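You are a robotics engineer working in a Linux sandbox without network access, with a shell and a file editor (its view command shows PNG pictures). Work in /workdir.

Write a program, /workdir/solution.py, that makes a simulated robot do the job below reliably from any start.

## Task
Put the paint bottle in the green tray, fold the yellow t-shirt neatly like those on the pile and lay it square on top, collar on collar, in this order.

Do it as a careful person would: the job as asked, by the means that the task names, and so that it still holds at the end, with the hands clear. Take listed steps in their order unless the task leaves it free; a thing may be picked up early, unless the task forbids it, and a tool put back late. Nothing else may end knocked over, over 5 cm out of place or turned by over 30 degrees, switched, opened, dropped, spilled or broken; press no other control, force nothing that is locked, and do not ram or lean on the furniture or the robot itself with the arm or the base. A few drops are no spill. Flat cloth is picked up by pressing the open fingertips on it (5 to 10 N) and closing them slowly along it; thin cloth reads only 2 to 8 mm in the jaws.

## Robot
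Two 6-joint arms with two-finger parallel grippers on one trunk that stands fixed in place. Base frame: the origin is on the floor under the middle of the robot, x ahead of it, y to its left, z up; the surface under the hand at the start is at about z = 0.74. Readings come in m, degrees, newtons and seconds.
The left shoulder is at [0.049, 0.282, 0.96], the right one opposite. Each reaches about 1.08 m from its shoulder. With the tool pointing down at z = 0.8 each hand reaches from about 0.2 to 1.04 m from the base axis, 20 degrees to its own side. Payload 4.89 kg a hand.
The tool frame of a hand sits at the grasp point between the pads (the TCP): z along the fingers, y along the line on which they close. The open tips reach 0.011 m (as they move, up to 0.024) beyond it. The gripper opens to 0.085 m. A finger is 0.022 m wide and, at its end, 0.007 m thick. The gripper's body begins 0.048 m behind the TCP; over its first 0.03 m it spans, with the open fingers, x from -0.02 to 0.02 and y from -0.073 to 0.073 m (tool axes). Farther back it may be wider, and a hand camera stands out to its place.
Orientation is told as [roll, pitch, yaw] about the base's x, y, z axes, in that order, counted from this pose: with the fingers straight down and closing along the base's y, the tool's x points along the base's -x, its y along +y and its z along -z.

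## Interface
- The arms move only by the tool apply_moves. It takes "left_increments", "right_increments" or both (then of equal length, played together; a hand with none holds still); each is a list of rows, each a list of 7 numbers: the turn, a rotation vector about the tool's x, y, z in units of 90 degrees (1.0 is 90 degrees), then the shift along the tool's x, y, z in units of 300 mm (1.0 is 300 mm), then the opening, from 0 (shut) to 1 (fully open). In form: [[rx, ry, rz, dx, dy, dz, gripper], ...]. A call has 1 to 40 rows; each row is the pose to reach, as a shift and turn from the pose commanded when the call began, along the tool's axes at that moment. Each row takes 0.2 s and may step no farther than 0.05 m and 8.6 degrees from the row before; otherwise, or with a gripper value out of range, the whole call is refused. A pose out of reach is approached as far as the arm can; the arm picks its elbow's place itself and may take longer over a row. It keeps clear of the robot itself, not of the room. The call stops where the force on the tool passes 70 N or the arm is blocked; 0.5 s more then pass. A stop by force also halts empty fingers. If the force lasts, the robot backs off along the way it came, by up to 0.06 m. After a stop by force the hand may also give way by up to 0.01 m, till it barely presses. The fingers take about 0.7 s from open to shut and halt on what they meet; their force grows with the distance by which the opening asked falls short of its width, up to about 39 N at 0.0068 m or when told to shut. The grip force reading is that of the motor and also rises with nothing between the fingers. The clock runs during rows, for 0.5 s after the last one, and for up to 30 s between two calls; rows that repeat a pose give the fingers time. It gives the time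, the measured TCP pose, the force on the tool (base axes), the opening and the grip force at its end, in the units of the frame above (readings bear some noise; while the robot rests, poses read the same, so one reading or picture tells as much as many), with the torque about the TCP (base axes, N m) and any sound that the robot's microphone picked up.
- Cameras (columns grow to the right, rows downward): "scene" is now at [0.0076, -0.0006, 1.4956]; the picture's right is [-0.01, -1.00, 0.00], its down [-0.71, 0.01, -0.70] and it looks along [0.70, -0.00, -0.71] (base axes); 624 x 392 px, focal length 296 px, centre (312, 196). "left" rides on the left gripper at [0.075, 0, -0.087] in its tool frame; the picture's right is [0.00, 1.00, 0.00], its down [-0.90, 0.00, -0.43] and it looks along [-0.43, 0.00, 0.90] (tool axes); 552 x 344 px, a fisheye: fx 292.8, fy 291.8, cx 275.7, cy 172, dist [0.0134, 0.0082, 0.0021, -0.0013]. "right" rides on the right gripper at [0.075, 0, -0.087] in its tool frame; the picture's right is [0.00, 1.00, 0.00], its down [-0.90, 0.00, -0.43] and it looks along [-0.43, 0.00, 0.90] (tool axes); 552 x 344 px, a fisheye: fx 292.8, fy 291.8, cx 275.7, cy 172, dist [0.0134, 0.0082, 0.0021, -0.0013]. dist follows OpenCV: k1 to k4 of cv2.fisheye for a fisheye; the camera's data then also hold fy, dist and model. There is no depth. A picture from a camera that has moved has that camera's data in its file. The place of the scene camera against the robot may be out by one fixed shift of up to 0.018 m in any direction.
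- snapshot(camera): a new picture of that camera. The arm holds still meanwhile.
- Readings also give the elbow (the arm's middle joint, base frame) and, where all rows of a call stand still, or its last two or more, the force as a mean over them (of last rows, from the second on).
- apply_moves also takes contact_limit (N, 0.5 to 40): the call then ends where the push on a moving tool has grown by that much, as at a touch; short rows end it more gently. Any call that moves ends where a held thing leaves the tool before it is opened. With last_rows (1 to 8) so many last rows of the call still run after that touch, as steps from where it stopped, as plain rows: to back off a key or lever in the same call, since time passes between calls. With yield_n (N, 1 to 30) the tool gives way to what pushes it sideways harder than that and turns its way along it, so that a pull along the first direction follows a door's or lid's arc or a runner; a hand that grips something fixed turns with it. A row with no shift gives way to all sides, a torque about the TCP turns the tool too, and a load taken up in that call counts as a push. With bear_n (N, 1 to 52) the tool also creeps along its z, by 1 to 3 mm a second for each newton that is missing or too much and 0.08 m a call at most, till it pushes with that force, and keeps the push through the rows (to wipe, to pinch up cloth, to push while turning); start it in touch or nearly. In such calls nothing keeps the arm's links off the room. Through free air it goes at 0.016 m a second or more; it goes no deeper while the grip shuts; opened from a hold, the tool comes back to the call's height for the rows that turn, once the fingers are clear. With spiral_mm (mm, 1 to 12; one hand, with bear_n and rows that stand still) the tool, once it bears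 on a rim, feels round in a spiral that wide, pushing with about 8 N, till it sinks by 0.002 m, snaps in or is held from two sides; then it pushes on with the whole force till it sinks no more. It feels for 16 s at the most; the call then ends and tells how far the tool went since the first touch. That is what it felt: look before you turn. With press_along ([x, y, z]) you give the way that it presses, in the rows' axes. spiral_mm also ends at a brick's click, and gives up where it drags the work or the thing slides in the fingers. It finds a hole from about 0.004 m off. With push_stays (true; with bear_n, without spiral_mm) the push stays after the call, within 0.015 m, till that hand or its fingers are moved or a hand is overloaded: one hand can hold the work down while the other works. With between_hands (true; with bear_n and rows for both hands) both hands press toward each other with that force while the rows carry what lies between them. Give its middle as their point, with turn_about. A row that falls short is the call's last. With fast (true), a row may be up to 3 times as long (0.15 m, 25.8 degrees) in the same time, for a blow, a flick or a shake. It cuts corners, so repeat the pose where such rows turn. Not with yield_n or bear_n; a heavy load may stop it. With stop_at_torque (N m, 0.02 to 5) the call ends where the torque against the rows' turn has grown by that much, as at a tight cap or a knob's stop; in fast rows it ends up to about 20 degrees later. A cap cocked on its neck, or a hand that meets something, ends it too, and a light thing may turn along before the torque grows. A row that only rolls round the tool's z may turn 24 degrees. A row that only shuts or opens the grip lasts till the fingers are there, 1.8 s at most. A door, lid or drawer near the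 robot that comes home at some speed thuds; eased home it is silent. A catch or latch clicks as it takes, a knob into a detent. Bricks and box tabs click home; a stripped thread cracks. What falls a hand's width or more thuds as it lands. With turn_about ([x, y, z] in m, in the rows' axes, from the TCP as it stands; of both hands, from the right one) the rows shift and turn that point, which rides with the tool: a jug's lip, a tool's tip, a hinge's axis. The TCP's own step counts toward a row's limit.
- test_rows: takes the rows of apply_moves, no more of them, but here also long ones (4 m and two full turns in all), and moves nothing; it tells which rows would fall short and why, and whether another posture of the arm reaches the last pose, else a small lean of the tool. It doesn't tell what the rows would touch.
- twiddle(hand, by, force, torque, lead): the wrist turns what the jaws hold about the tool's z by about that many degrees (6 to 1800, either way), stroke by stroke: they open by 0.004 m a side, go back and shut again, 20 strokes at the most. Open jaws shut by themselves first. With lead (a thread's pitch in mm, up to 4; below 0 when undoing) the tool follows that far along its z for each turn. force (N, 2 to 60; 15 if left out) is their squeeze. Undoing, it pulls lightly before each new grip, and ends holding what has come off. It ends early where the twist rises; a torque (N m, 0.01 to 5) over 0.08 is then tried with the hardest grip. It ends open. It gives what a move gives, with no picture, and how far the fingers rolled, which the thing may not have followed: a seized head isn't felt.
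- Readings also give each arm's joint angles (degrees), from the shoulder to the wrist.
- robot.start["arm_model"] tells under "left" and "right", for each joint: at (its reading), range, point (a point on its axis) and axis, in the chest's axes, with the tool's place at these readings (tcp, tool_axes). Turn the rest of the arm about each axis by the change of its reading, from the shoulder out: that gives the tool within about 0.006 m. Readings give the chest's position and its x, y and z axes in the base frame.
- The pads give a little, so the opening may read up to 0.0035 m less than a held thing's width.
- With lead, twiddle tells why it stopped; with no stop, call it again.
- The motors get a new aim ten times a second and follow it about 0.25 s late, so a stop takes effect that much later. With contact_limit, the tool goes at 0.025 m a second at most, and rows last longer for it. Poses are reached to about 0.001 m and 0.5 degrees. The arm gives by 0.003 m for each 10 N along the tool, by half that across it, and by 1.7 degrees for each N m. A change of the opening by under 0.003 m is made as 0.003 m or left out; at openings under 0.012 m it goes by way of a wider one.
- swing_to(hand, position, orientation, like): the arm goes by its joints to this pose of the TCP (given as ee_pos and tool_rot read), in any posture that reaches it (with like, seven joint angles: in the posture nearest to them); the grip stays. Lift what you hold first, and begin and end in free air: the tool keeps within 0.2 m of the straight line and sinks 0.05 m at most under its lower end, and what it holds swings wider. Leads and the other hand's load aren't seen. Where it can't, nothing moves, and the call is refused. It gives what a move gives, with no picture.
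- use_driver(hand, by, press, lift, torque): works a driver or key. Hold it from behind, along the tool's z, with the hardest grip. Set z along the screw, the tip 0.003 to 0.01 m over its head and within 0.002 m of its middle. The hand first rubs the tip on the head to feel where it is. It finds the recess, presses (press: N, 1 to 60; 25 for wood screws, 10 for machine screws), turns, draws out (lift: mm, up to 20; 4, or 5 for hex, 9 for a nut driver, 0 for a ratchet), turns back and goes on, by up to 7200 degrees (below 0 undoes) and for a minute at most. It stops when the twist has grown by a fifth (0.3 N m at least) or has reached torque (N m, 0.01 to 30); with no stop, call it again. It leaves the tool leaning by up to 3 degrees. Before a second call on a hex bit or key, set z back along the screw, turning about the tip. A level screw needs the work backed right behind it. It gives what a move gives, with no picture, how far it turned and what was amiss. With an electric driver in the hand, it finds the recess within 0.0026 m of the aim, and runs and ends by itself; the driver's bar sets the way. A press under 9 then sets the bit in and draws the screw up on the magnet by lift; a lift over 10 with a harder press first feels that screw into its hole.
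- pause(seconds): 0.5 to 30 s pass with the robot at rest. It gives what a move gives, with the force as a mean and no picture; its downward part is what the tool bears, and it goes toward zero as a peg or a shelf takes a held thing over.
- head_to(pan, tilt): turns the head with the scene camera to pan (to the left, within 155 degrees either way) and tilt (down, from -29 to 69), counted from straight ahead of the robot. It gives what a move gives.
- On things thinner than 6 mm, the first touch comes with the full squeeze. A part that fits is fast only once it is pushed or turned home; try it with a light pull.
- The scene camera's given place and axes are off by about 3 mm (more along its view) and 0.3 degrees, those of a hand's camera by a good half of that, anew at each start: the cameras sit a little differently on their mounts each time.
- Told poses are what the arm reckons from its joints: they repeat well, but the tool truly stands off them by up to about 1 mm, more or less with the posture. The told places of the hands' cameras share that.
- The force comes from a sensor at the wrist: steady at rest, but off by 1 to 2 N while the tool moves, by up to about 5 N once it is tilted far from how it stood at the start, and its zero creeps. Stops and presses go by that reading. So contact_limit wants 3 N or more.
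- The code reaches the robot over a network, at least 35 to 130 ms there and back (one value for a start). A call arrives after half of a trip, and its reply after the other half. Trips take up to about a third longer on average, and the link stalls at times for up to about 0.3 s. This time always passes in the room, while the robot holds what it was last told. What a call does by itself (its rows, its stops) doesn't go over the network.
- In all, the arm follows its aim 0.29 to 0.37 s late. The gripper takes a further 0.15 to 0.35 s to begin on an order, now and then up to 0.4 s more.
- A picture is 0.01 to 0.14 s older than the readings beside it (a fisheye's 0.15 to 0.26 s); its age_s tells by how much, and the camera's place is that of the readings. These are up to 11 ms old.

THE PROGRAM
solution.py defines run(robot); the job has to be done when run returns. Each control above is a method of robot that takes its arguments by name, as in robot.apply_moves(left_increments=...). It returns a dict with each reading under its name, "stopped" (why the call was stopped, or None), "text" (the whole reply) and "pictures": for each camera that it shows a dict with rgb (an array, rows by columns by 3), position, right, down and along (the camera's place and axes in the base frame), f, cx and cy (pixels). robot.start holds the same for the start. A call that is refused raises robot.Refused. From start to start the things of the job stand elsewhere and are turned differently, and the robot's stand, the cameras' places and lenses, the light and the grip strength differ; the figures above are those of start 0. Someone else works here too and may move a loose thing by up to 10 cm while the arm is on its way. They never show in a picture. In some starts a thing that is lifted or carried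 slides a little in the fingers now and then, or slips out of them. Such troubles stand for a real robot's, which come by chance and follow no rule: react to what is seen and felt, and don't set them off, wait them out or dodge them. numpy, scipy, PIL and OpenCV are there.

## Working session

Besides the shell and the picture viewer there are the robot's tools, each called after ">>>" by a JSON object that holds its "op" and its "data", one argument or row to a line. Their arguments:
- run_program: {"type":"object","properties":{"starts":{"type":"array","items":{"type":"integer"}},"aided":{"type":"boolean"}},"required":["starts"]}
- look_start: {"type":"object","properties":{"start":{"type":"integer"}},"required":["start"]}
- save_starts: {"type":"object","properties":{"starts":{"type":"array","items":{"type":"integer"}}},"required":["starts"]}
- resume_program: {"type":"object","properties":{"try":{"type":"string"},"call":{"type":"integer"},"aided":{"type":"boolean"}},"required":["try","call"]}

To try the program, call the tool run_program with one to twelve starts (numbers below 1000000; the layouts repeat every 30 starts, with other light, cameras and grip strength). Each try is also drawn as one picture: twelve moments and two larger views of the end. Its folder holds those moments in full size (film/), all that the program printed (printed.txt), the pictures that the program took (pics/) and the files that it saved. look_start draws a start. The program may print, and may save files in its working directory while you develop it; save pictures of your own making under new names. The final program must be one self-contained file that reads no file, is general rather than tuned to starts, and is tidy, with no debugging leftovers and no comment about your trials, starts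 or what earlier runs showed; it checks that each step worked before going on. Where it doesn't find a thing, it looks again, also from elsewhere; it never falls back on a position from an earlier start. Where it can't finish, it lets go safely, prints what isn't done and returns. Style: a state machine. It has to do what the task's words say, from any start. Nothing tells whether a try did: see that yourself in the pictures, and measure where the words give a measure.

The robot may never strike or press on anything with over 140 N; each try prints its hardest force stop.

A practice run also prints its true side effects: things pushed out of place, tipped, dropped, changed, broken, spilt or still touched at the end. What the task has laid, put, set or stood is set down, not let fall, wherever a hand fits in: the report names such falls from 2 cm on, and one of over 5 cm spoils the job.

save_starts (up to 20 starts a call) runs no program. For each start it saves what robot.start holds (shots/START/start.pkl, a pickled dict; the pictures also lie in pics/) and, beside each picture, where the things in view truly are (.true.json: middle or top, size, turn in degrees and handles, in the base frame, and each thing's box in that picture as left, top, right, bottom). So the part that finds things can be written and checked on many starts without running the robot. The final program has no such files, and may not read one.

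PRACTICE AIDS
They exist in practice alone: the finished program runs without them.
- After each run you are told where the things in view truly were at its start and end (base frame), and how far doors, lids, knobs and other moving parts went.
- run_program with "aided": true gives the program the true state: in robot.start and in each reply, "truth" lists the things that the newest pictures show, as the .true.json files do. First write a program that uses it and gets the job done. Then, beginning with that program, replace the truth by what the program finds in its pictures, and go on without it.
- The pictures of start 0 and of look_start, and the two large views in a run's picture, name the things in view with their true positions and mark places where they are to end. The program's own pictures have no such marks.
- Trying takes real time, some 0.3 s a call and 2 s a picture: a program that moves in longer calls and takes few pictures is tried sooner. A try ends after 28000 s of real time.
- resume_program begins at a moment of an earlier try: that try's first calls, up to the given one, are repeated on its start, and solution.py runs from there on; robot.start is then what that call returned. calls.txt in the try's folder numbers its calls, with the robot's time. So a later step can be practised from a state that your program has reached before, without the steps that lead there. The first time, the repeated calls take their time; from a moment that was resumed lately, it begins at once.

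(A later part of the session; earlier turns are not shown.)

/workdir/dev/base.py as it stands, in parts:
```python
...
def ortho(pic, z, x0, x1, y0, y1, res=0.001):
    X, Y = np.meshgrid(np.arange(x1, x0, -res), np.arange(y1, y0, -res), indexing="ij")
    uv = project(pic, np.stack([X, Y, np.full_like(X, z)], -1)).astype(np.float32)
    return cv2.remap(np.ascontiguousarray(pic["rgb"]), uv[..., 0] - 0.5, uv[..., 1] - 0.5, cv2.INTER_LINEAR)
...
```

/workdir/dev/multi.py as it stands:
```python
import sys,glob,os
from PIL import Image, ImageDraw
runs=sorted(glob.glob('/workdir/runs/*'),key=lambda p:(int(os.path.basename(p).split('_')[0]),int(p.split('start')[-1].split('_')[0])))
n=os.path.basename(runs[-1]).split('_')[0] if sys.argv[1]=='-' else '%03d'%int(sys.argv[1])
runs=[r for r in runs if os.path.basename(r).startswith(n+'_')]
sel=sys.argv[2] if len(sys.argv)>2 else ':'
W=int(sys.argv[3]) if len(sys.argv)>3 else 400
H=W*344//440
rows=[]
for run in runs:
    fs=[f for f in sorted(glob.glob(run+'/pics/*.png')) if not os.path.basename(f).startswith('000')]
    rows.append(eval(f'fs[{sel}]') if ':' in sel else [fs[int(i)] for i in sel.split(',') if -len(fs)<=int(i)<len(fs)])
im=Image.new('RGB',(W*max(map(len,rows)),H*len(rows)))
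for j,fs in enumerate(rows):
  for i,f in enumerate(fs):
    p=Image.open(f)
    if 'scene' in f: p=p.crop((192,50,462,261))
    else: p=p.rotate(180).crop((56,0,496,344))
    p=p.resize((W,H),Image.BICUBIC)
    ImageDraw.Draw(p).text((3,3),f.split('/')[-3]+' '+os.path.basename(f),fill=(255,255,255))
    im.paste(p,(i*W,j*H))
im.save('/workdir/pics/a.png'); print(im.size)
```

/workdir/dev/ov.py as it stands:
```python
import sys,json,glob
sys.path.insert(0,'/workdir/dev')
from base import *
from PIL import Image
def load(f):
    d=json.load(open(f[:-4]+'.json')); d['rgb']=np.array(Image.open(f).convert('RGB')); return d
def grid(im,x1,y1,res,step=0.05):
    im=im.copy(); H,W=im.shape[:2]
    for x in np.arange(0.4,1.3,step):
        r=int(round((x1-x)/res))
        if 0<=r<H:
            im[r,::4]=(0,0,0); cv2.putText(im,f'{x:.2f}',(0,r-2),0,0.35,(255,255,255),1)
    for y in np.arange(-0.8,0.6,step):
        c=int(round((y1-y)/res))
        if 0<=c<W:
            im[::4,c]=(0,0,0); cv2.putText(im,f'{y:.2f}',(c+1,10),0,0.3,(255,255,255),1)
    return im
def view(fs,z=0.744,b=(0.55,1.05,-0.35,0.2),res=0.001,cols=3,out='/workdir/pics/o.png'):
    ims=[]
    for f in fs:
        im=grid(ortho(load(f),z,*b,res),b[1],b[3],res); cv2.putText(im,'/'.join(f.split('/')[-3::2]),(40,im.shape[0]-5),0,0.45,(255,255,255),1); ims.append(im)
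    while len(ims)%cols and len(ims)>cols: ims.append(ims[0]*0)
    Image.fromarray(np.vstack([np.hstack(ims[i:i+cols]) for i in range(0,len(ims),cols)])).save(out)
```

>>> {"op": "run_program", "data": {
  "starts": [0,34,60],
  "aided": true
}}

```text
start 0: the program ran to its end; ended at 90 s after 32 calls; force stops 0; side effects: none; picture: runs/009_start0/film.png
truly, at the start (base frame, m): paint bottle middle [0.759, -0.299, 0.79], turned -88.0 degrees; green tray inside top [0.759, 0.193, 0.744], turned -81.0 degrees; yellow t-shirt middle [0.799, -0.075, 0.742], its own corners (two of the hem, then the upper outer ends) [[0.616, 0.06, 0.742], [0.616, -0.21, 0.745], [0.886, -0.285, 0.743], [0.887, 0.134, 0.743]], the middle of its top edge [0.96, -0.075, 0.742], 100% lying open; green tray middle [0.759, 0.193, 0.75], turned -81.0 degrees; folded yellow t-shirt middle [0.785, -0.473, 0.77], turned -68.0 degrees; folded yellow t-shirt middle [0.78, -0.466, 0.75], turned -71.0 degrees
truly, at the end (base frame, m): paint bottle middle [0.758, 0.194, 0.794], turned -57.0 degrees; green tray inside top [0.759, 0.193, 0.744], turned -81.0 degrees; yellow t-shirt middle [0.783, -0.469, 0.795], its own corners (two of the hem, then the upper outer ends) [[0.826, -0.445, 0.786], [0.843, -0.462, 0.788], [0.844, -0.49, 0.791], [0.809, -0.376, 0.768]], the middle of its top edge [0.867, -0.454, 0.798], 32% lying open; folded yellow t-shirt middle [0.785, -0.473, 0.77], turned -68.0 degrees; folded yellow t-shirt middle [0.78, -0.466, 0.75], turned -71.0 degrees; green tray middle [0.759, 0.193, 0.75], turned -81.0 degrees; paint pot strip middle [0.76, 0.65, 0.748], turned -12.0 degrees; masking tape middle [1.18, -0.545, 0.752], turned -90.0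 degrees

start 34: the program ran to its end; ended at 99 s after 32 calls; force stops 0; side effects: none; picture: runs/009_start34/film.png
truly, at the start (base frame, m): paint bottle middle [0.827, -0.309, 0.79], turned -105.0 degrees; green tray inside top [0.765, 0.2, 0.744], turned -85.0 degrees; yellow t-shirt middle [0.849, -0.075, 0.742], its own corners (two of the hem, then the upper outer ends) [[0.666, 0.059, 0.742], [0.666, -0.21, 0.745], [0.936, -0.285, 0.743], [0.937, 0.134, 0.743]], the middle of its top edge [1.01, -0.075, 0.742], 100% lying open; green tray middle [0.765, 0.2, 0.75], turned -85.0 degrees; folded yellow t-shirt middle [0.808, -0.48, 0.77], turned -92.0 degrees; folded yellow t-shirt middle [0.804, -0.48, 0.75], turned -95.0 degrees
truly, at the end (base frame, m): paint bottle middle [0.764, 0.201, 0.794], turned -73.0 degrees; green tray inside top [0.765, 0.2, 0.744], turned -85.0 degrees; yellow t-shirt middle [0.802, -0.478, 0.794], its own corners (two of the hem, then the upper outer ends) [[0.869, -0.466, 0.802], [0.865, -0.492, 0.783], [0.879, -0.516, 0.792], [0.861, -0.473, 0.804]], the middle of its top edge [0.886, -0.477, 0.789], 30% lying open; folded yellow t-shirt middle [0.808, -0.48, 0.77], turned -92.0 degrees; folded yellow t-shirt middle [0.804, -0.48, 0.75], turned -95.0 degrees; green tray middle [0.765, 0.2, 0.75], turned -85.0 degrees; paint pot strip middle [0.81, 0.65, 0.748], turned -12.0 degrees; masking tape middle [1.23, -0.546, 0.752], turned -90.0 degrees

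start 60: the program ran to its end; ended at 134 s after 39 calls; force stops 0; side effects: none; picture: runs/009_start60/film.png
truly, at the start (base frame, m): paint bottle middle [0.759, -0.299, 0.79], turned -88.0 degrees; green tray inside top [0.759, 0.193, 0.744], turned -81.0 degrees; yellow t-shirt middle [0.799, -0.075, 0.742], its own corners (two of the hem, then the upper outer ends) [[0.616, 0.06, 0.742], [0.616, -0.21, 0.745], [0.886, -0.285, 0.743], [0.887, 0.134, 0.743]], the middle of its top edge [0.96, -0.075, 0.742], 100% lying open; green tray middle [0.759, 0.193, 0.75], turned -81.0 degrees; folded yellow t-shirt middle [0.785, -0.473, 0.77], turned -68.0 degrees; folded yellow t-shirt middle [0.78, -0.466, 0.75], turned -71.0 degrees
truly, at the end (base frame, m): paint bottle middle [0.759, 0.194, 0.794], turned -57.0 degrees; green tray inside top [0.759, 0.193, 0.744], turned -81.0 degrees; yellow t-shirt middle [0.79, -0.473, 0.796], its own corners (two of the hem, then the upper outer ends) [[0.829, -0.428, 0.788], [0.831, -0.47, 0.781], [0.893, -0.478, 0.776], [0.822, -0.403, 0.786]], the middle of its top edge [0.874, -0.458, 0.811], 30% lying open; folded yellow t-shirt middle [0.785, -0.473, 0.77], turned -68.0 degrees; folded yellow t-shirt middle [0.78, -0.466, 0.75], turned -71.0 degrees; green tray middle [0.759, 0.193, 0.75], turned -81.0 degrees; paint pot strip middle [0.76, 0.65, 0.748], turned -12.0 degrees; masking tape middle [1.18, -0.545, 0.752], turned -90.0 degrees
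```

```bash
cd /workdir; python3 dev/multi.py - : 260; for r in runs/009*; do echo $r; grep -E "pinched|real|stopped|truth strip" $r/log.txt | sed -E 's/\[[^]]*\] \[[^]]*\] F/F/g' | cut -c1-220; done
```

```text
(2340, 609)
runs/009_start0
pinched t 21.0 None | l F[-0.2, -0.2, 5.2] gap 0.0032 f38.4 | r F[-1.4, -0.5, 6.6] gap 0.0037 f39.1
  truth strip [0.787, -0.142, 0.748] [[0.611, -0.118, 0.741], [0.609, -0.2, 0.742], [0.878, -0.144, 0.745], [0.87, -0.184, 0.741]] neck [0.946, -0.139, 0.742] top 0.773 0.57
real 188.3376064300537
pinched t 50.9 None | l F[-1.6, 0.3, 7.5] gap 0.006 f8.7 | r F[-2.2, 0.3, 6.5] gap 0.0069 f7.2
real 368.60831212997437
pinched t 73.4 None | l F[0.4, -0.8, -0.2] gap 0.0432 f0.0 | r F[-3.6, -0.3, 7.0] gap 0.006 f5.0
real 543.562995672226
runs/009_start34
pinched t 26.9 None | l F[-1.0, -0.8, 5.3] gap 0.0047 f6.7 | r F[-2.5, 0.1, 5.9] gap 0.0047 f3.8
  truth strip [0.836, -0.142, 0.748] [[0.659, -0.126, 0.741], [0.659, -0.193, 0.742], [0.924, -0.102, 0.746], [0.918, -0.192, 0.741]] neck [0.995, -0.139, 0.742] top 0.765 0.54
real 235.5090970993042
pinched t 58.5 None | l F[-2.2, 1.0, 5.7] gap 0.0043 f29.5 | r F[-1.7, -0.4, 6.7] gap 0.0059 f10.9
real 549.6555378437042
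pinched t 82.3 None | l F[-0.7, 0.0, 0.3] gap 0.0431 f0.1 | r F[-1.4, 0.0, 5.7] gap 0.0037 f28.9
real 724.9493937492371
runs/009_start60
pinched t 32.0 None | l F[-0.3, 1.3, 5.7] gap 0.0071 f2.4 | r F[-2.4, -0.1, 6.3] gap 0.0056 f2.3
pinched t 60.8 None | l F[-1.2, 1.5, 6.0] gap 0.0071 f3.0 | r F[-2.2, -0.6, 6.2] gap 0.0065 f1.6
  truth strip [0.803, -0.119, 0.748] [[0.622, -0.069, 0.742], [0.627, -0.17, 0.741], [0.885, -0.09, 0.741], [0.887, -0.134, 0.746]] neck [0.96, -0.117, 0.742] top 0.772 0.57
real 430.1992869377136
pinched t 93.6 None | l F[-1.3, 0.4, 6.5] gap 0.0068 f4.6 | r F[-1.9, 1.6, 7.5] gap 0.0081 f4.6
real 694.5612678527832
pinched t 116.8 None | l F[0.6, 0.4, 0.1] gap 0.0431 f0.1 | r F[-2.7, 0.6, 5.4] gap 0.0071 f4.2
real 817.4773325920105
```

View /workdir/pics/a.png

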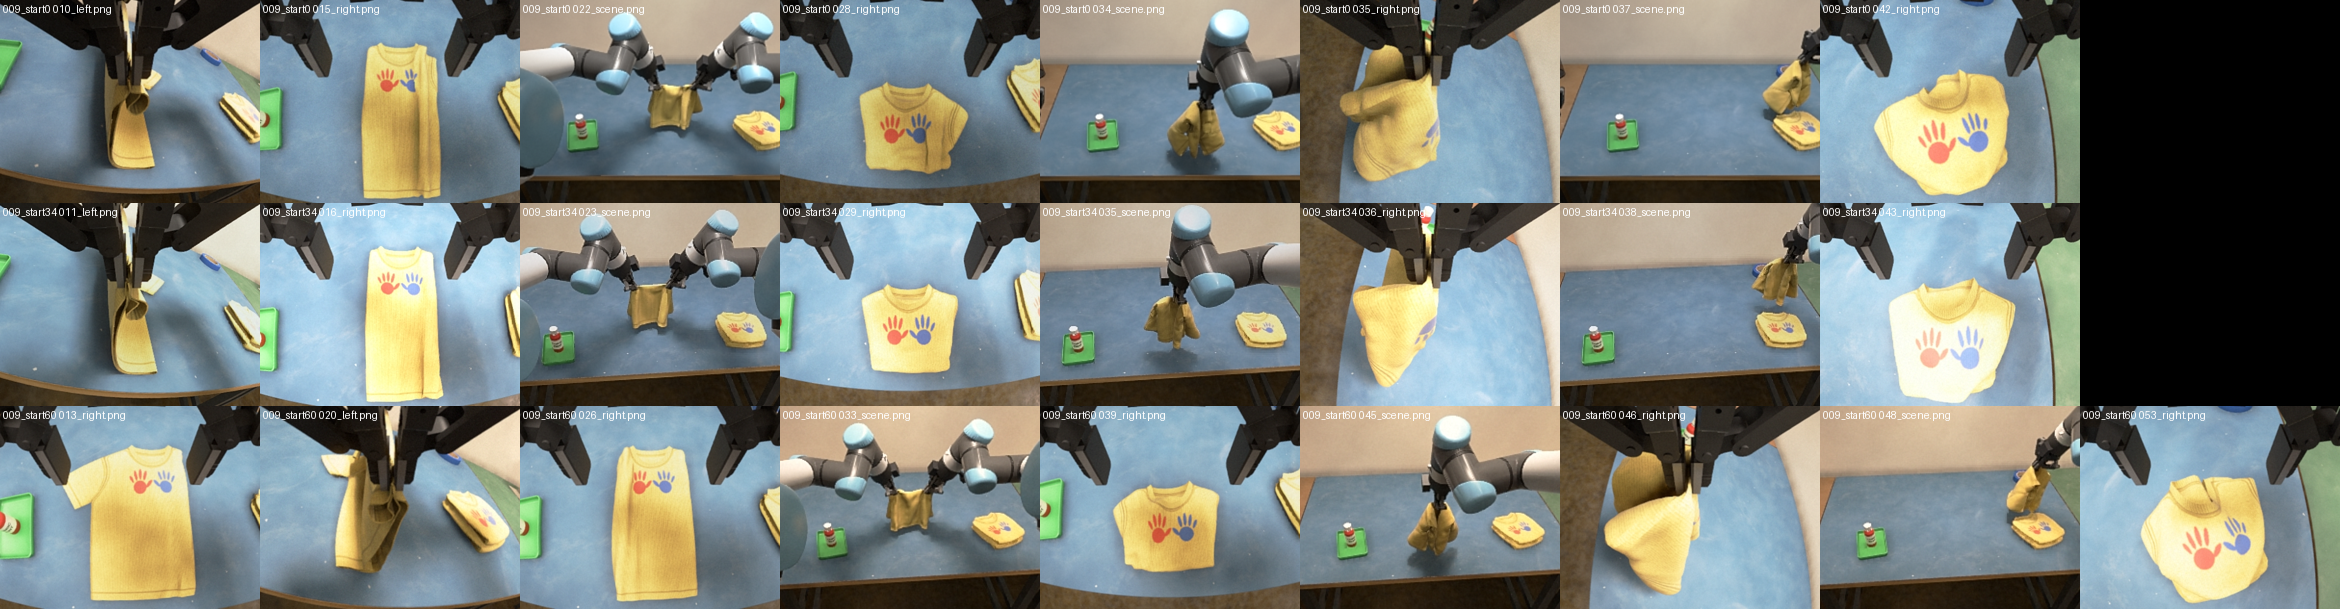

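```bash
cd /workdir; python3 - <<'E'
import sys; sys.path.insert(0,'/workdir/dev')
from ov import *
def crop(f,z,c,hx=0.2,hy=0.13,res=0.0008): return grid(ortho(load('/workdir/runs/'+f),z,c[0]-hx,c[0]+hx,c[1]-hy,c[1]+hy,res),c[0]+hx,c[1]+hy,res)[:500,:325]
ims=[crop('009_start34/pics/016_right.png',0.748,(0.83,-0.14)),crop('009_start34/pics/029_right.png',0.755,(0.8,-0.14)),crop('009_start34/pics/043_right.png',0.795,(0.8,-0.48)),
crop('009_start0/pics/015_right.png',0.748,(0.78,-0.14)),crop('009_start60/pics/026_right.png',0.748,(0.79,-0.12))]
Image.fromarray(np.hstack(ims)).save('/workdir/pics/o.png')
E
cat runs/009_start34/calls.txt | tr '\n' ';'
```

```text
1 4.5 s apply_moves;2 10.3 s apply_moves;3 17.0 s apply_moves;4 18.4 s apply_moves;5 26.9 s apply_moves;6 32.9 s apply_moves;7 33.0 s snapshot;8 37.3 s apply_moves;9 39.7 s apply_moves;10 44.0 s apply_moves;11 44.1 s snapshot;12 48.2 s apply_moves;13 49.6 s apply_moves;14 58.5 s apply_moves;15 61.9 s apply_moves;16 62.0 s snapshot;17 65.5 s apply_moves;18 67.9 s apply_moves;19 74.0 s apply_moves;20 74.1 s snapshot;21 77.7 s apply_moves;22 79.0 s apply_moves;23 82.3 s apply_moves;24 85.6 s apply_moves;25 85.7 s snapshot;26 85.8 s snapshot;27 89.9 s apply_moves;28 90.0 s snapshot;29 93.6 s apply_moves;30 95.9 s apply_moves;31 99.1 s apply_moves;32 99.2 s snapshot;
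```

View /workdir/pics/o.png

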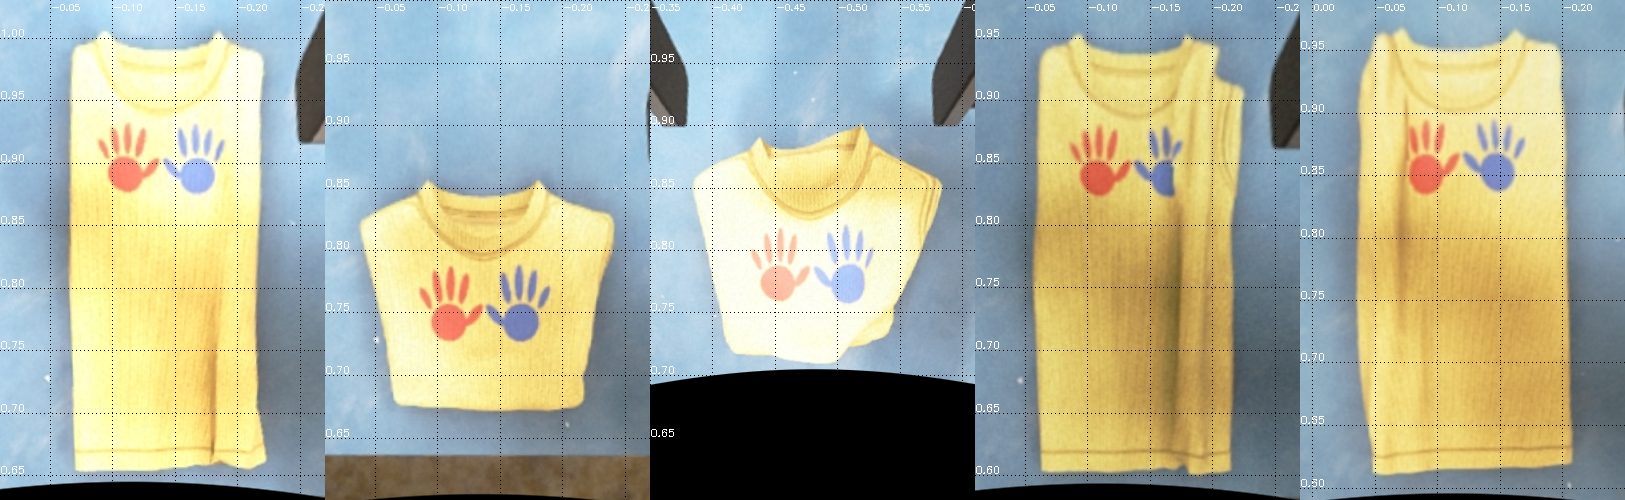

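```bash
cd /workdir; ls; ls runs | tail -20; wc -l dev/*.py
```

```text
dev
pics
runs
shots
solution.py
start0
summ.py
003_start0
004_start0
005_start0
005_start30
006_start0
006_start30
006_start64
007_start0
007_start30
007_start60
007_start90
008_start0
008_start138
008_start30
008_start60
008_start90
009_start0
009_start34
009_start60
  118 dev/base.py
   32 dev/fake.py
   22 dev/multi.py
   67 dev/ops.py
   23 dev/ov.py
   15 dev/p1.py
   21 dev/p2.py
   62 dev/p3.py
   71 dev/p4.py
   53 dev/p5.py
   61 dev/p6.py
   18 dev/sheet.py
  563 total
```

```bash
cd /workdir; cat dev/base.py dev/ops.py dev/p6.py
```

```text
import numpy as np, cv2, time
from scipy.spatial.transform import Rotation as Rot, Slerp

DOWN = np.diag([-1.0, 1.0, -1.0])
HANDS = ("left", "right")
def rpy(r=0, p=0, y=0):
    return Rot.from_euler("xyz", [r, p, y], degrees=True).as_matrix() @ DOWN
def to_rpy(R):
    return Rot.from_matrix(R @ DOWN).as_euler("xyz", degrees=True)
def V(*a): return np.array(a, float)

class Arms:
    def __init__(s, robot):
        s.robot = robot
        s.last = robot.start
        s.p, s.R, s.g = {}, {}, {}
        for h in HANDS:
            s.sync(h)
            gap = s.last[h + "_finger_gap"]
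            s.g[h] = 0.0 if gap < 0.012 else min(1.0, gap / 0.085)
    def sync(s, h):
        s.p[h] = np.array(s.last[h + "_ee_pos"], float)
        s.R[h] = rpy(*s.last[h + "_tool_rot"])
    def rows(s, h, poses):
        out = []
        for p, R, g in poses:
            out.append([*(Rot.from_matrix(s.R[h].T @ R).as_rotvec() / (np.pi / 2)), *(s.R[h].T @ (p - s.p[h]) / 0.3), float(np.clip(g, 0, 1))])
        return [[float(x) for x in r] for r in out]
    def play(s, paths, **kw):
        n = max(len(v) for v in paths.values())
        paths = {h: list(v) + [v[-1]] * (n - len(v)) for h, v in paths.items()}
        for i in range(0, n, 40):
            part = {h: v[i:i + 40] for h, v in paths.items()}
            s.last = s.robot.apply_moves(**{h + "_increments": s.rows(h, v) for h, v in part.items()}, **kw)
            for h, v in part.items():
                s.p[h], s.R[h], s.g[h] = v[-1]
                if s.last["stopped"] or "bear_n" in kw or np.linalg.norm(s.p[h] - s.last[h + "_ee_pos"]) > 0.006:
                    s.sync(h)
            if s.last["stopped"]:
                break
        return s.last
    def plan(s, legs, step=0.04, turn=8.0):
        """legs: list of {hand: (p, R, g)}; None keeps."""
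        hands = sorted({h for l in legs for h in l})
        cur = {h: (s.p[h], s.R[h], s.g[h]) for h in hands}
        paths = {h: [] for h in hands}
        for leg in legs:
            to = {h: tuple(c if v is None else v for v, c in zip(leg.get(h, (None,) * 3), cur[h])) for h in hands}
            n = 1
            for h in hands:
                n = max(n, int(np.ceil(np.linalg.norm(to[h][0] - cur[h][0]) / step)),
                        int(np.ceil(np.degrees(Rot.from_matrix(cur[h][1].T @ to[h][1]).magnitude()) / turn)))
            for h in hands:
                rv = Rot.from_matrix(cur[h][1].T @ to[h][1]).as_rotvec()
                for k in range(1, n + 1):
                    f = k / n
                    paths[h].append((cur[h][0] + f * (np.asarray(to[h][0], float) - cur[h][0]), cur[h][1] @ Rot.from_rotvec(f * rv).as_matrix(), cur[h][2] + f * (to[h][2] - cur[h][2])))
            cur = {h: (np.asarray(to[h][0], float), to[h][1], to[h][2]) for h in hands}
        return paths
    def go(s, *legs, step=0.04, turn=8.0, **kw):
        return s.play(s.plan(legs, step, turn), **kw)
    def show(s, tag=""):
        r = s.last
        print(tag, "t", r["t"], r["stopped"], "|", " | ".join(f"{h[0]} {r[h+'_ee_pos']} {r[h+'_tool_rot']} F{r[h+'_force']} gap {r[h+'_finger_gap']} f{r[h+'_finger_force']}" for h in HANDS))

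def shirt_truth(r):
    for t in r.get("truth", []) if isinstance(r.get("truth", []), list) else r["truth"]["things"]:
        if t["name"] == "yellow t-shirt": return t
def snap(a, cam="scene", tag=""):
    r = a.robot.snapshot(camera=cam)
    t = shirt_truth(r)
    if t and tag: print("  truth", tag, t["centre"], t.get("own_corners"), "neck", t.get("neck"), "top", t["top_z"], t.get("lies_open"))
    return r["pictures"][cam]
def pinch(a, hands, force=7, n=10):
    a.play({h: [(a.p[h], a.R[h], a.g[h])] * 5 for h in hands}, bear_n=force); a.show("pressed")
    a.play({h: [(a.p[h], a.R[h], a.g[h] * max(0, 1 - (k + 1) / n)) for k in range(n + 3)] for h in hands}, bear_n=force); a.show("pinched")

UP = V(0, 0, 1)
def unit(v):
    v = np.asarray(v, float); return v / np.linalg.norm(v)
def heading(deg): return V(np.cos(np.radians(deg)), np.sin(np.radians(deg)), 0)
def pose(yaw, lean=0.0, toward=0.0):
    return Rot.from_rotvec(np.radians(lean) * np.cross(heading(toward), UP)).as_matrix() @ rpy(0, 0, yaw)
def project(pic, P):
    d = np.asarray(P, float) - np.array(pic["position"])
    x, y, z = d @ np.array(pic["right"]), d @ np.array(pic["down"]), d @ np.array(pic["along"])
    if pic.get("model") == "fisheye":
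        r = np.hypot(x, y) + 1e-12; t = np.arctan2(r, z); k = pic["dist"]
        td = t * (1 + k[0] * t**2 + k[1] * t**4 + k[2] * t**6 + k[3] * t**8)
        return np.stack([pic["cx"] + pic["f"] * td * x / r, pic["cy"] + pic["fy"] * td * y / r], -1)
    return np.stack([pic["cx"] + pic["f"] * x / z, pic["cy"] + pic["f"] * y / z], -1)
def ortho(pic, z, x0, x1, y0, y1, res=0.001):
    X, Y = np.meshgrid(np.arange(x1, x0, -res), np.arange(y1, y0, -res), indexing="ij")
    uv = project(pic, np.stack([X, Y, np.full_like(X, z)], -1)).astype(np.float32)
    return cv2.remap(np.ascontiguousarray(pic["rgb"]), uv[..., 0] - 0.5, uv[..., 1] - 0.5, cv2.INTER_LINEAR)
BASE = {"left": V(0.06, 0.42, 0.96), "right": V(0.06, -0.42, 0.96)}
SIDE = {"left": 1, "right": -1}
def arm_points(h, p, R):
    z = R[:, 2]; W = p - 0.242 * z; d = W - BASE[h]
    az = np.arctan2(d[1], d[0]) + SIDE[h] * np.arcsin(min(1, 0.134 / np.hypot(d[0], d[1])))
    e = V(np.cos(az), np.sin(az), 0); n = np.cross(UP, e)
    a = unit(np.cross(z, n))
    W2 = W - 0.1 * a; W1 = W2 + SIDE[h] * 0.134 * n
    return W, W2, W1
def stretch(h, p, R):
    return np.linalg.norm(arm_points(h, p, R)[2] - BASE[h])
def capsules(h, p, R):
    z = R[:, 2]; W, W2, W1 = arm_points(h, p, R)
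    n = unit(W1 - W2); d = W1 - BASE[h]; D = min(np.linalg.norm(d), 0.8169); e = unit(d); up = unit(UP - e * e[2])
    along = (0.425**2 - 0.392**2 + D * D) / (2 * D)
    E = BASE[h] + along * e + np.sqrt(max(0, 0.425**2 - along**2)) * up
    cam = p + R @ V(0.075, 0, -0.087); y = R[:, 1]
    return [(p + 0.015 * z, p - 0.04 * z, 0.025), (p - 0.065 * z - 0.035 * y, p - 0.065 * z + 0.035 * y, 0.025), (p - 0.1 * z, W - 0.02 * z, 0.042), (W, W2 + 0.2 * (W2 - W), 0.042),
            (W2, W1 + 0.02 * n, 0.042), (W1, E, 0.045), (E - 0.13 * n, BASE[h] - 0.13 * n, 0.06), (cam, cam - 0.01 * z, 0.025)]
def clearance(pl, Rl, pr, Rr):
    f = np.linspace(0, 1, 12)[:, None]
    pts = [(np.vstack([a + f * (b - a) for a, b, r in c]), np.repeat([r for a, b, r in c], len(f))) for c in (capsules("left", pl, Rl), capsules("right", pr, Rr))]
    return (np.linalg.norm(pts[0][0][:, None] - pts[1][0][None], axis=-1) - pts[0][1][:, None] - pts[1][1][None]).min()
import os
TZ = 0.74
TIP = 0.024
def at(tip, R, gap=0.0):
    """TCP for the finger ends' middle over xy with their lowest edge at z."""
    p = np.asarray(tip, float) - TIP * R[:, 2]
    p[2] += 0.011 * abs(R[2, 0]) + (0.007 + gap / 2) * abs(R[2, 1])
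    return p
def things(r, name):
    tr = r["truth"] if isinstance(r["truth"], list) else r["truth"]["things"]
    return [t for t in tr if t["name"] == name]
def azim(h, p):
    d = np.asarray(p)[:2] - BASE[h][:2]; return np.degrees(np.arctan2(d[1], d[0]))
def bottle(a):
    b = V(*things(a.robot.start, "paint bottle")[0]["centre"]); t = V(*things(a.robot.start, "green tray")[0]["centre"])
    b[2] = 0.805; t[2] = 0.811
    h = "right"; lean = 25
    R1 = pose(azim(h, b), lean, azim(h, b)); R2 = pose(azim(h, t), lean, azim(h, t))
    a.go({h: (b - 0.12 * R1[:, 2], R1, 1), "left": (V(0.55, 0.45, 1.0), rpy(), 0.6)}, {h: (b, None, None)}, {h: (None, None, 0)}, {h: (None, None, 0)})
    a.go({h: (b + 0.04 * UP, None, None)}, {h: (t + 0.035 * UP, R2, None)}, {h: (t + 0.01 * UP, R2, None)}, {h: (t - 0.002 * UP, R2, None)}, {h: (None, None, 0.8)}, {h: (None, None, 0.8)}, {h: (t - 0.1 * R2[:, 2], None, None)}); a.show("bottle")
def grab(a, spec, w=0.042, force=6, via=()):
    """spec: hand -> (edge point, inward dir, bite, R). The inner finger stays put."""
    c = {h: V(E[0], E[1], TZ + 0.003) + n * (b - w / 2) for h, (E, n, b, R) in spec.items()}
    a.go(*via, {h: (at(c[h] + 0.05 * UP, spec[h][3]), spec[h][3], w / 0.085) for h in spec}, {h: (at(c[h] + 0.012 * UP, spec[h][3]), None, None) for h in spec}, {h: (at(c[h], spec[h][3]), None, None) for h in spec})
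    a.play({h: [(a.p[h], a.R[h], a.g[h])] * 3 for h in spec}, bear_n=force); a.show("pressed")
    N = 7
    a.play({h: [(a.p[h] + spec[h][1] * (w - 0.004) / 2 * min(1, (k + 1) / N) + spec[h][1] * 0.0002 * k, a.R[h], a.g[h] * max(0, 1 - (k + 1) / N)) for k in range(N + 2)] for h in spec}, bear_n=force); a.show("pinched")
def tip_of(a, h): return a.p[h] + TIP * a.R[h][:, 2]
def let_go(a, back, w=0.035, up=0.06):
    """back: hand -> direction in which the hand shifts while opening."""
    p = dict(a.p)
    a.go(*[{h: (p[h] + back[h] * w / 2 * k / 3 + 0.001 * k * UP, None, w / 0.085 * k / 3) for h in back} for k in (1, 2, 3)],
         {h: (p[h] + back[h] * w / 2 + 0.005 * UP, None, None) for h in back},{h: (p[h] + back[h] * w / 2 + 0.008 * UP, None, None) for h in back}, {h: (p[h] + back[h] * w / 2 + up * UP, None, None) for h in back}, step=0.025)
def arc(h, P, Q, height, yaw0, yaw1, lean0, lean1, n=10):
    legs = []
    for k in range(1, n + 1):
        f = k / n; c = (1 - np.cos(np.pi * f)) / 2
        t = P + (Q - P) * c + UP * height * np.sin(np.pi * f)
        l = np.asarray(lean0) * (1 - f) + np.asarray(lean1) * f
        R = pose(yaw0 + (yaw1 - yaw0) * f, np.hypot(*l), np.degrees(np.arctan2(l[1], l[0])))
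        legs.append({h: (at(t, R), R, None)})
    return legs
PARK = {"left": (V(0.62, 0.36, 0.98), rpy(), 0.5), "right": (V(0.62, -0.45, 0.98), rpy(), 0.5)}
def look(a, tag, x=0.8, y=-0.06):
    a.go({"left": PARK["left"], "right": (V(x, y, 0.96), rpy(0, 5, 0), 1)}, step=0.048)
    return snap(a, "right", tag)
_log = open("log.txt", "w")
def print(*a):
    _log.write(" ".join(str(x) for x in a) + "\n"); _log.flush()
def leaned(yaw, l):
    return pose(yaw, np.hypot(*l), np.degrees(np.arctan2(l[1], l[0])))
def hand(tip, yaw, l):
    R = leaned(yaw, l); return (at(tip, R), R, None)
def lv(lean, toward): return heading(toward)[:2] * lean
def truth(a, cam="right", tag="t"):
    r = a.robot.snapshot(camera=cam); t = shirt_truth(r)
    if t: print("  truth", tag, t["centre"], t.get("own_corners"), "neck", t.get("neck"), "top", t["top_z"], t.get("lies_open"))
    return t
def ridge(a, spec, w=0.04, force=6, via=()):
    c = {h: V(E[0], E[1], TZ + 0.004) for h, (E, R) in spec.items()}
    a.go(*via, {h: (at(c[h] + 0.05 * UP, spec[h][1]), spec[h][1], w / 0.085) for h in spec}, {h: (at(c[h] + 0.012 * UP, spec[h][1]), None, None) for h in spec}, {h: (at(c[h], spec[h][1]), None, None) for h in spec})
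    a.play({h: [(a.p[h], a.R[h], a.g[h])] * 3 for h in spec}, bear_n=force); a.show("pressed")
    N = 7
    a.play({h: [(a.p[h] + V(0.0002 * k, 0, 0), a.R[h], a.g[h] * max(0, 1 - (k + 1) / N)) for k in range(N + 2)] for h in spec}, bear_n=force); a.show("pinched")
def overview(a, x, y, tag):
    a.go({"left": (a.p["left"] + V(-0.05, 0.05, 0.06), None, None), "right": (a.p["right"] + V(-0.02, -0.02, 0.06), None, None)}, {"left": PARK["left"]}, {"right": (V(x, y, 1.0), rpy(0, 8, 0), 1)}, step=0.048)
    return truth(a, "right", tag)
def lean_for(h, tip, yaw, toward, lo=0):
    for l in range(lo, 45, 2):
        R = pose(yaw, l, toward)
        if stretch(h, at(tip, R), R) < 0.808: break
    return l
def run(robot):
    a = Arms(robot); var = int(os.getcwd().split("start")[-1]) // 30 % 4
    t0 = time.time()
    tr = shirt_truth(robot.start); x0 = tr["own_corners"][0][0]; yc = tr["centre"][1]
    bottle(a)
    F = 0.078
    L2 = {"left": lv(30, -45), "right": lv(30, 15)}
    def seize(x0, yh, ys):
        E = {"left": V(x0 + 0.018, yh, TZ), "right": V(x0 + 0.316, ys, TZ)}
        lr = lean_for("right", E["right"], 0, 0, 8); ln = {"left": lv(max(lr - 6, lean_for("left", E["left"], 0, 0, 8)), 0), "right": lv(lr, 0)}; print(ln)
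        via = [{"right": hand(E["right"] + 0.1 * UP, 0, ln["right"] + lv(4, 0))}, {"left": hand(E["left"] + V(-0.03, 0.03, 0.1), 0, ln["left"] + lv(5, 0))}]
        ridge(a, {h: (E[h], leaned(0, ln[h])) for h in HANDS}, via=via)
        X = {h: tip_of(a, h)[0] for h in HANDS}
        return lambda y, z, f=1, dx=0: {h: hand(V(X[h] + dx, y, TZ + z), 0, ln[h] + (L2[h] - ln[h]) * f) for h in HANDS}
    both = seize(x0, yc - F, yc - F)
    if var in (0, 1):
        y2 = yc - 0.05; yL = y2 + F; yt = yL - 0.137 - (0.02, 0.04)[var]; dx = -0.015
        a.go(both(yc - F + 0.01, 0.06, 0.4), both(yc - F + 0.03, 0.15), both(yt, 0.27, 1, dx), both(yt - 0.005, 0.29, 1, dx), both(yt + 0.01, 0.268, 1, dx), both(yL + 0.012, 0.135, 1, dx), step=0.025); a.show("apex")
        snap(a, "left", "apex")
        a.go(*[both(yL - 0.132 * np.sin(t), 0.012 + 0.12 * np.cos(t), 1, dx) for t in np.radians(np.arange(10, 91, 10))], step=0.02); a.show("laid")
        let_go(a, {h: V(0, -1, 0) for h in HANDS}, w=0.045)
    else:
        a.go(both(yc - F + 0.01, 0.06, 0.4), both(yc - F + 0.05, 0.135), both(yc - F + 0.085, 0.125), both(yc - F + 0.02, 0.06), both(yc - F - 0.005, 0.025), both(yc - F - 0.025, 0.012), step=0.02); a.show("laid")
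        let_go(a, {h: V(0, -1, 0) for h in HANDS}, w=0.045)
        tr = overview(a, x0 + 0.14, yc, "one")
        yh = max(c[1] for c in tr["own_corners"][:2]) - 0.135; ys = tr["neck"][1]; ym = (yh + ys) / 2
        both = seize(x0, yh + F, ys + F)
        yR = ym - F
        a.go(*[both(yR + 0.134 * np.cos(t), 0.004 + 0.134 * np.sin(t), min(1, t * 2)) for t in np.radians(np.arange(10, 81, 10))], step=0.02); a.show("apex")
        snap(a, "left", "apex")
        a.go(*[both(yR + 0.136 * np.cos(t), 0.012 + 0.12 * np.sin(t)) for t in np.radians(np.arange(70, -1, -10))], step=0.02); a.show("laid")
        let_go(a, {h: V(0, 1, 0) for h in HANDS}, w=0.045)
    tr = overview(a, x0 + 0.14, yc - 0.04, "strip"); print("real", time.time() - t0)
    N = V(*tr["neck"]); H = np.mean(tr["own_corners"][:2], 0); xm = N[0] - 0.343 + 0.170; ym = N[1]
    if var in (0, 1, 2):
        Y = {"left": -90, "right": 90}; ln = {h: lv(22, -90 * SIDE[h]) for h in HANDS}
        ridge(a, {h: (V(xm, ym + SIDE[h] * 0.058, 0), leaned(Y[h], ln[h])) for h in HANDS}, via=[{h: hand(V(xm - 0.03, ym + SIDE[h] * 0.1, 0.86), Y[h], ln[h]) for h in HANDS}])
        ys = {h: tip_of(a, h)[1] for h in HANDS}
        def two(x, z, f=1): return {h: hand(V(x, ys[h], TZ + z), Y[h], ln[h] + lv(22, 0) * f) for h in HANDS}
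        a.go(two(xm, 0.05, 0.5), two(xm, 0.18), two(xm + 0.04, 0.18), step=0.02); a.show("hang"); snap(a, "scene", "hang")
        a.go(two(xm + 0.03, 0.16), two(xm - 0.11, 0.03), two(xm - 0.135, 0.014), step=0.02); a.show("laid")
        let_go(a, {h: V(-1, 0, 0.35) for h in HANDS}, w=0.04)
        tr = overview(a, x0 + 0.10, ym, "packet"); print("real", time.time() - t0)
        N = V(*tr["neck"])
        grab(a, {"right": (V(N[0] - 0.168, N[1], 0), V(1, 0, 0), 0.024, pose(90))}, w=0.05)
    else:
        ridge(a, {"right": (V(xm, ym, 0), pose(90))}, w=0.045)
    P = dict(centre=[0.785, -0.473, 0.77], yaw=-68.0) if x0 < 0.65 else dict(centre=[0.808, -0.48, 0.77], yaw=-92.0)
    T = tip_of(a, "right"); psi = P["yaw"] + 90; d = heading(psi); C = V(*P["centre"]); C[2] = 0.78
    def one(p, yaw, lean): return {"right": hand(p, 90 + yaw, lv(lean, yaw))}
    a.go(one(T + V(0, 0, 0.05), 0, 10), one(T + V(0.0, 0, 0.24), 0, 25), step=0.02); snap(a, "scene", "hang"); snap(a, "right")
    a.go(one(C + 0.105 * d + 0.20 * UP, psi, 30), step=0.025); a.show("over"); snap(a, "scene", "over")
    a.go(one(C + 0.10 * d + 0.165 * UP, psi, 30), one(C - 0.045 * d + 0.03 * UP, psi, 35), one(C - 0.069 * d + 0.012 * UP, psi, 35), step=0.02); a.show("laid")
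    let_go(a, {"right": -d + 0.6 * UP}, w=0.04)
    a.go({"right": (C + V(0.02, 0, 0.17), rpy(0, 5, 0), 1)}); truth(a, "right", "end")
    print("real", time.time() - t0)
```

```bash
cd /workdir; cat dev/fake.py dev/multi.py dev/ov.py
```

```text
import sys,pickle,json,os,runpy,copy
sys.path.insert(0,'/workdir/dev')
from base import *
class Fake:
    class Refused(Exception): pass
    def __init__(s,n,verbose=True):
        s.start=pickle.load(open(f'/workdir/shots/{n%30}/start.pkl','rb')); s.n=0; s.verbose=verbose
        tr={}
        for c in ('scene','left','right'):
            for t in json.load(open(f'/workdir/shots/{n%30}/pics/000_{c}.true.json'))['things']: tr[(t['name'],str(t.get('size')),round(t.get('centre',[0,0,0])[2],2))]=t
        s.start['truth']=list(tr.values()); s.cur=dict(s.start)
        s.p={h:np.array(s.start[h+'_ee_pos']) for h in HANDS}; s.R={h:rpy(*s.start[h+'_tool_rot']) for h in HANDS}; s.t=0
    def snapshot(s,camera): return s.cur
    def apply_moves(s,**kw):
        s.n+=1; rows={h:kw[h+'_increments'] for h in HANDS if h+'_increments' in kw}; p0=dict(s.p); R0=dict(s.R); worst=(9,0); st={h:(0,0) for h in rows}
        for k in range(len(next(iter(rows.values())))):
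            for h,r in rows.items():
                p=p0[h]+R0[h]@np.array(r[k][3:6])*0.3; R=R0[h]@Rot.from_rotvec(np.array(r[k][:3])*np.pi/2).as_matrix()
                assert np.linalg.norm(p-s.p[h])<=0.05 and np.degrees(Rot.from_matrix(s.R[h].T@R).magnitude())<=8.6,(s.n,k,h)
                s.p[h],s.R[h]=p,R; st[h]=max(st[h],(round(stretch(h,p,R),3),k))
            worst=min(worst,(round(clearance(s.p['left'],s.R['left'],s.p['right'],s.R['right']),3),k)); s.t+=0.2
        s.t+=0.5
        if worst[0]<0.04 or max(v[0] for v in st.values())>0.813:
            import traceback
            sys.stdout.write(f'  call {s.n} line {[f.lineno for f in traceback.extract_stack() if "solution" in f.filename]} clear {float(worst[0]),worst[1]} stretch { {h:(float(v[0]),v[1]) for h,v in st.items()} }\n')
        s.cur=dict(s.cur,t=round(s.t,1),stopped=None)
        for h in HANDS: s.cur[h+'_ee_pos']=s.p[h].round(4).tolist(); s.cur[h+'_tool_rot']=to_rpy(s.R[h]).round(2).tolist()
        return s.cur
if __name__=='__main__':
    for n in map(int,sys.argv[1:]):
        d=f'/tmp/fake_start{n}'; os.makedirs(d,exist_ok=True); os.chdir(d); print('start',n)
        f=Fake(n); runpy.run_path('/workdir/solution.py')['run'](f); print('  t',f.t)
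import sys,glob,os
from PIL import Image, ImageDraw
runs=sorted(glob.glob('/workdir/runs/*'),key=lambda p:(int(os.path.basename(p).split('_')[0]),int(p.split('start')[-1].split('_')[0])))
n=os.path.basename(runs[-1]).split('_')[0] if sys.argv[1]=='-' else '%03d'%int(sys.argv[1])
runs=[r for r in runs if os.path.basename(r).startswith(n+'_')]
sel=sys.argv[2] if len(sys.argv)>2 else ':'
W=int(sys.argv[3]) if len(sys.argv)>3 else 400
H=W*344//440
rows=[]
for run in runs:
    fs=[f for f in sorted(glob.glob(run+'/pics/*.png')) if not os.path.basename(f).startswith('000')]
    rows.append(eval(f'fs[{sel}]') if ':' in sel else [fs[int(i)] for i in sel.split(',') if -len(fs)<=int(i)<len(fs)])
im=Image.new('RGB',(W*max(map(len,rows)),H*len(rows)))
for j,fs in enumerate(rows):
  for i,f in enumerate(fs):
    p=Image.open(f)
    if 'scene' in f: p=p.crop((192,50,462,261))
    else: p=p.rotate(180).crop((56,0,496,344))
    p=p.resize((W,H),Image.BICUBIC)
    ImageDraw.Draw(p).text((3,3),f.split('/')[-3]+' '+os.path.basename(f),fill=(255,255,255))
    im.paste(p,(i*W,j*H))
im.save('/workdir/pics/a.png'); print(im.size)
import sys,json,glob
sys.path.insert(0,'/workdir/dev')
from base import *
from PIL import Image
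def load(f):
    d=json.load(open(f[:-4]+'.json')); d['rgb']=np.array(Image.open(f).convert('RGB')); return d
def grid(im,x1,y1,res,step=0.05):
    im=im.copy(); H,W=im.shape[:2]
    for x in np.arange(0.4,1.3,step):
        r=int(round((x1-x)/res))
        if 0<=r<H:
            im[r,::4]=(0,0,0); cv2.putText(im,f'{x:.2f}',(0,r-2),0,0.35,(255,255,255),1)
    for y in np.arange(-0.8,0.6,step):
        c=int(round((y1-y)/res))
        if 0<=c<W:
            im[::4,c]=(0,0,0); cv2.putText(im,f'{y:.2f}',(c+1,10),0,0.3,(255,255,255),1)
    return im
def view(fs,z=0.744,b=(0.55,1.05,-0.35,0.2),res=0.001,cols=3,out='/workdir/pics/o.png'):
    ims=[]
    for f in fs:
        im=grid(ortho(load(f),z,*b,res),b[1],b[3],res); cv2.putText(im,'/'.join(f.split('/')[-3::2]),(40,im.shape[0]-5),0,0.45,(255,255,255),1); ims.append(im)
    while len(ims)%cols and len(ims)>cols: ims.append(ims[0]*0)
    Image.fromarray(np.vstack([np.hstack(ims[i:i+cols]) for i in range(0,len(ims),cols)])).save(out)
```

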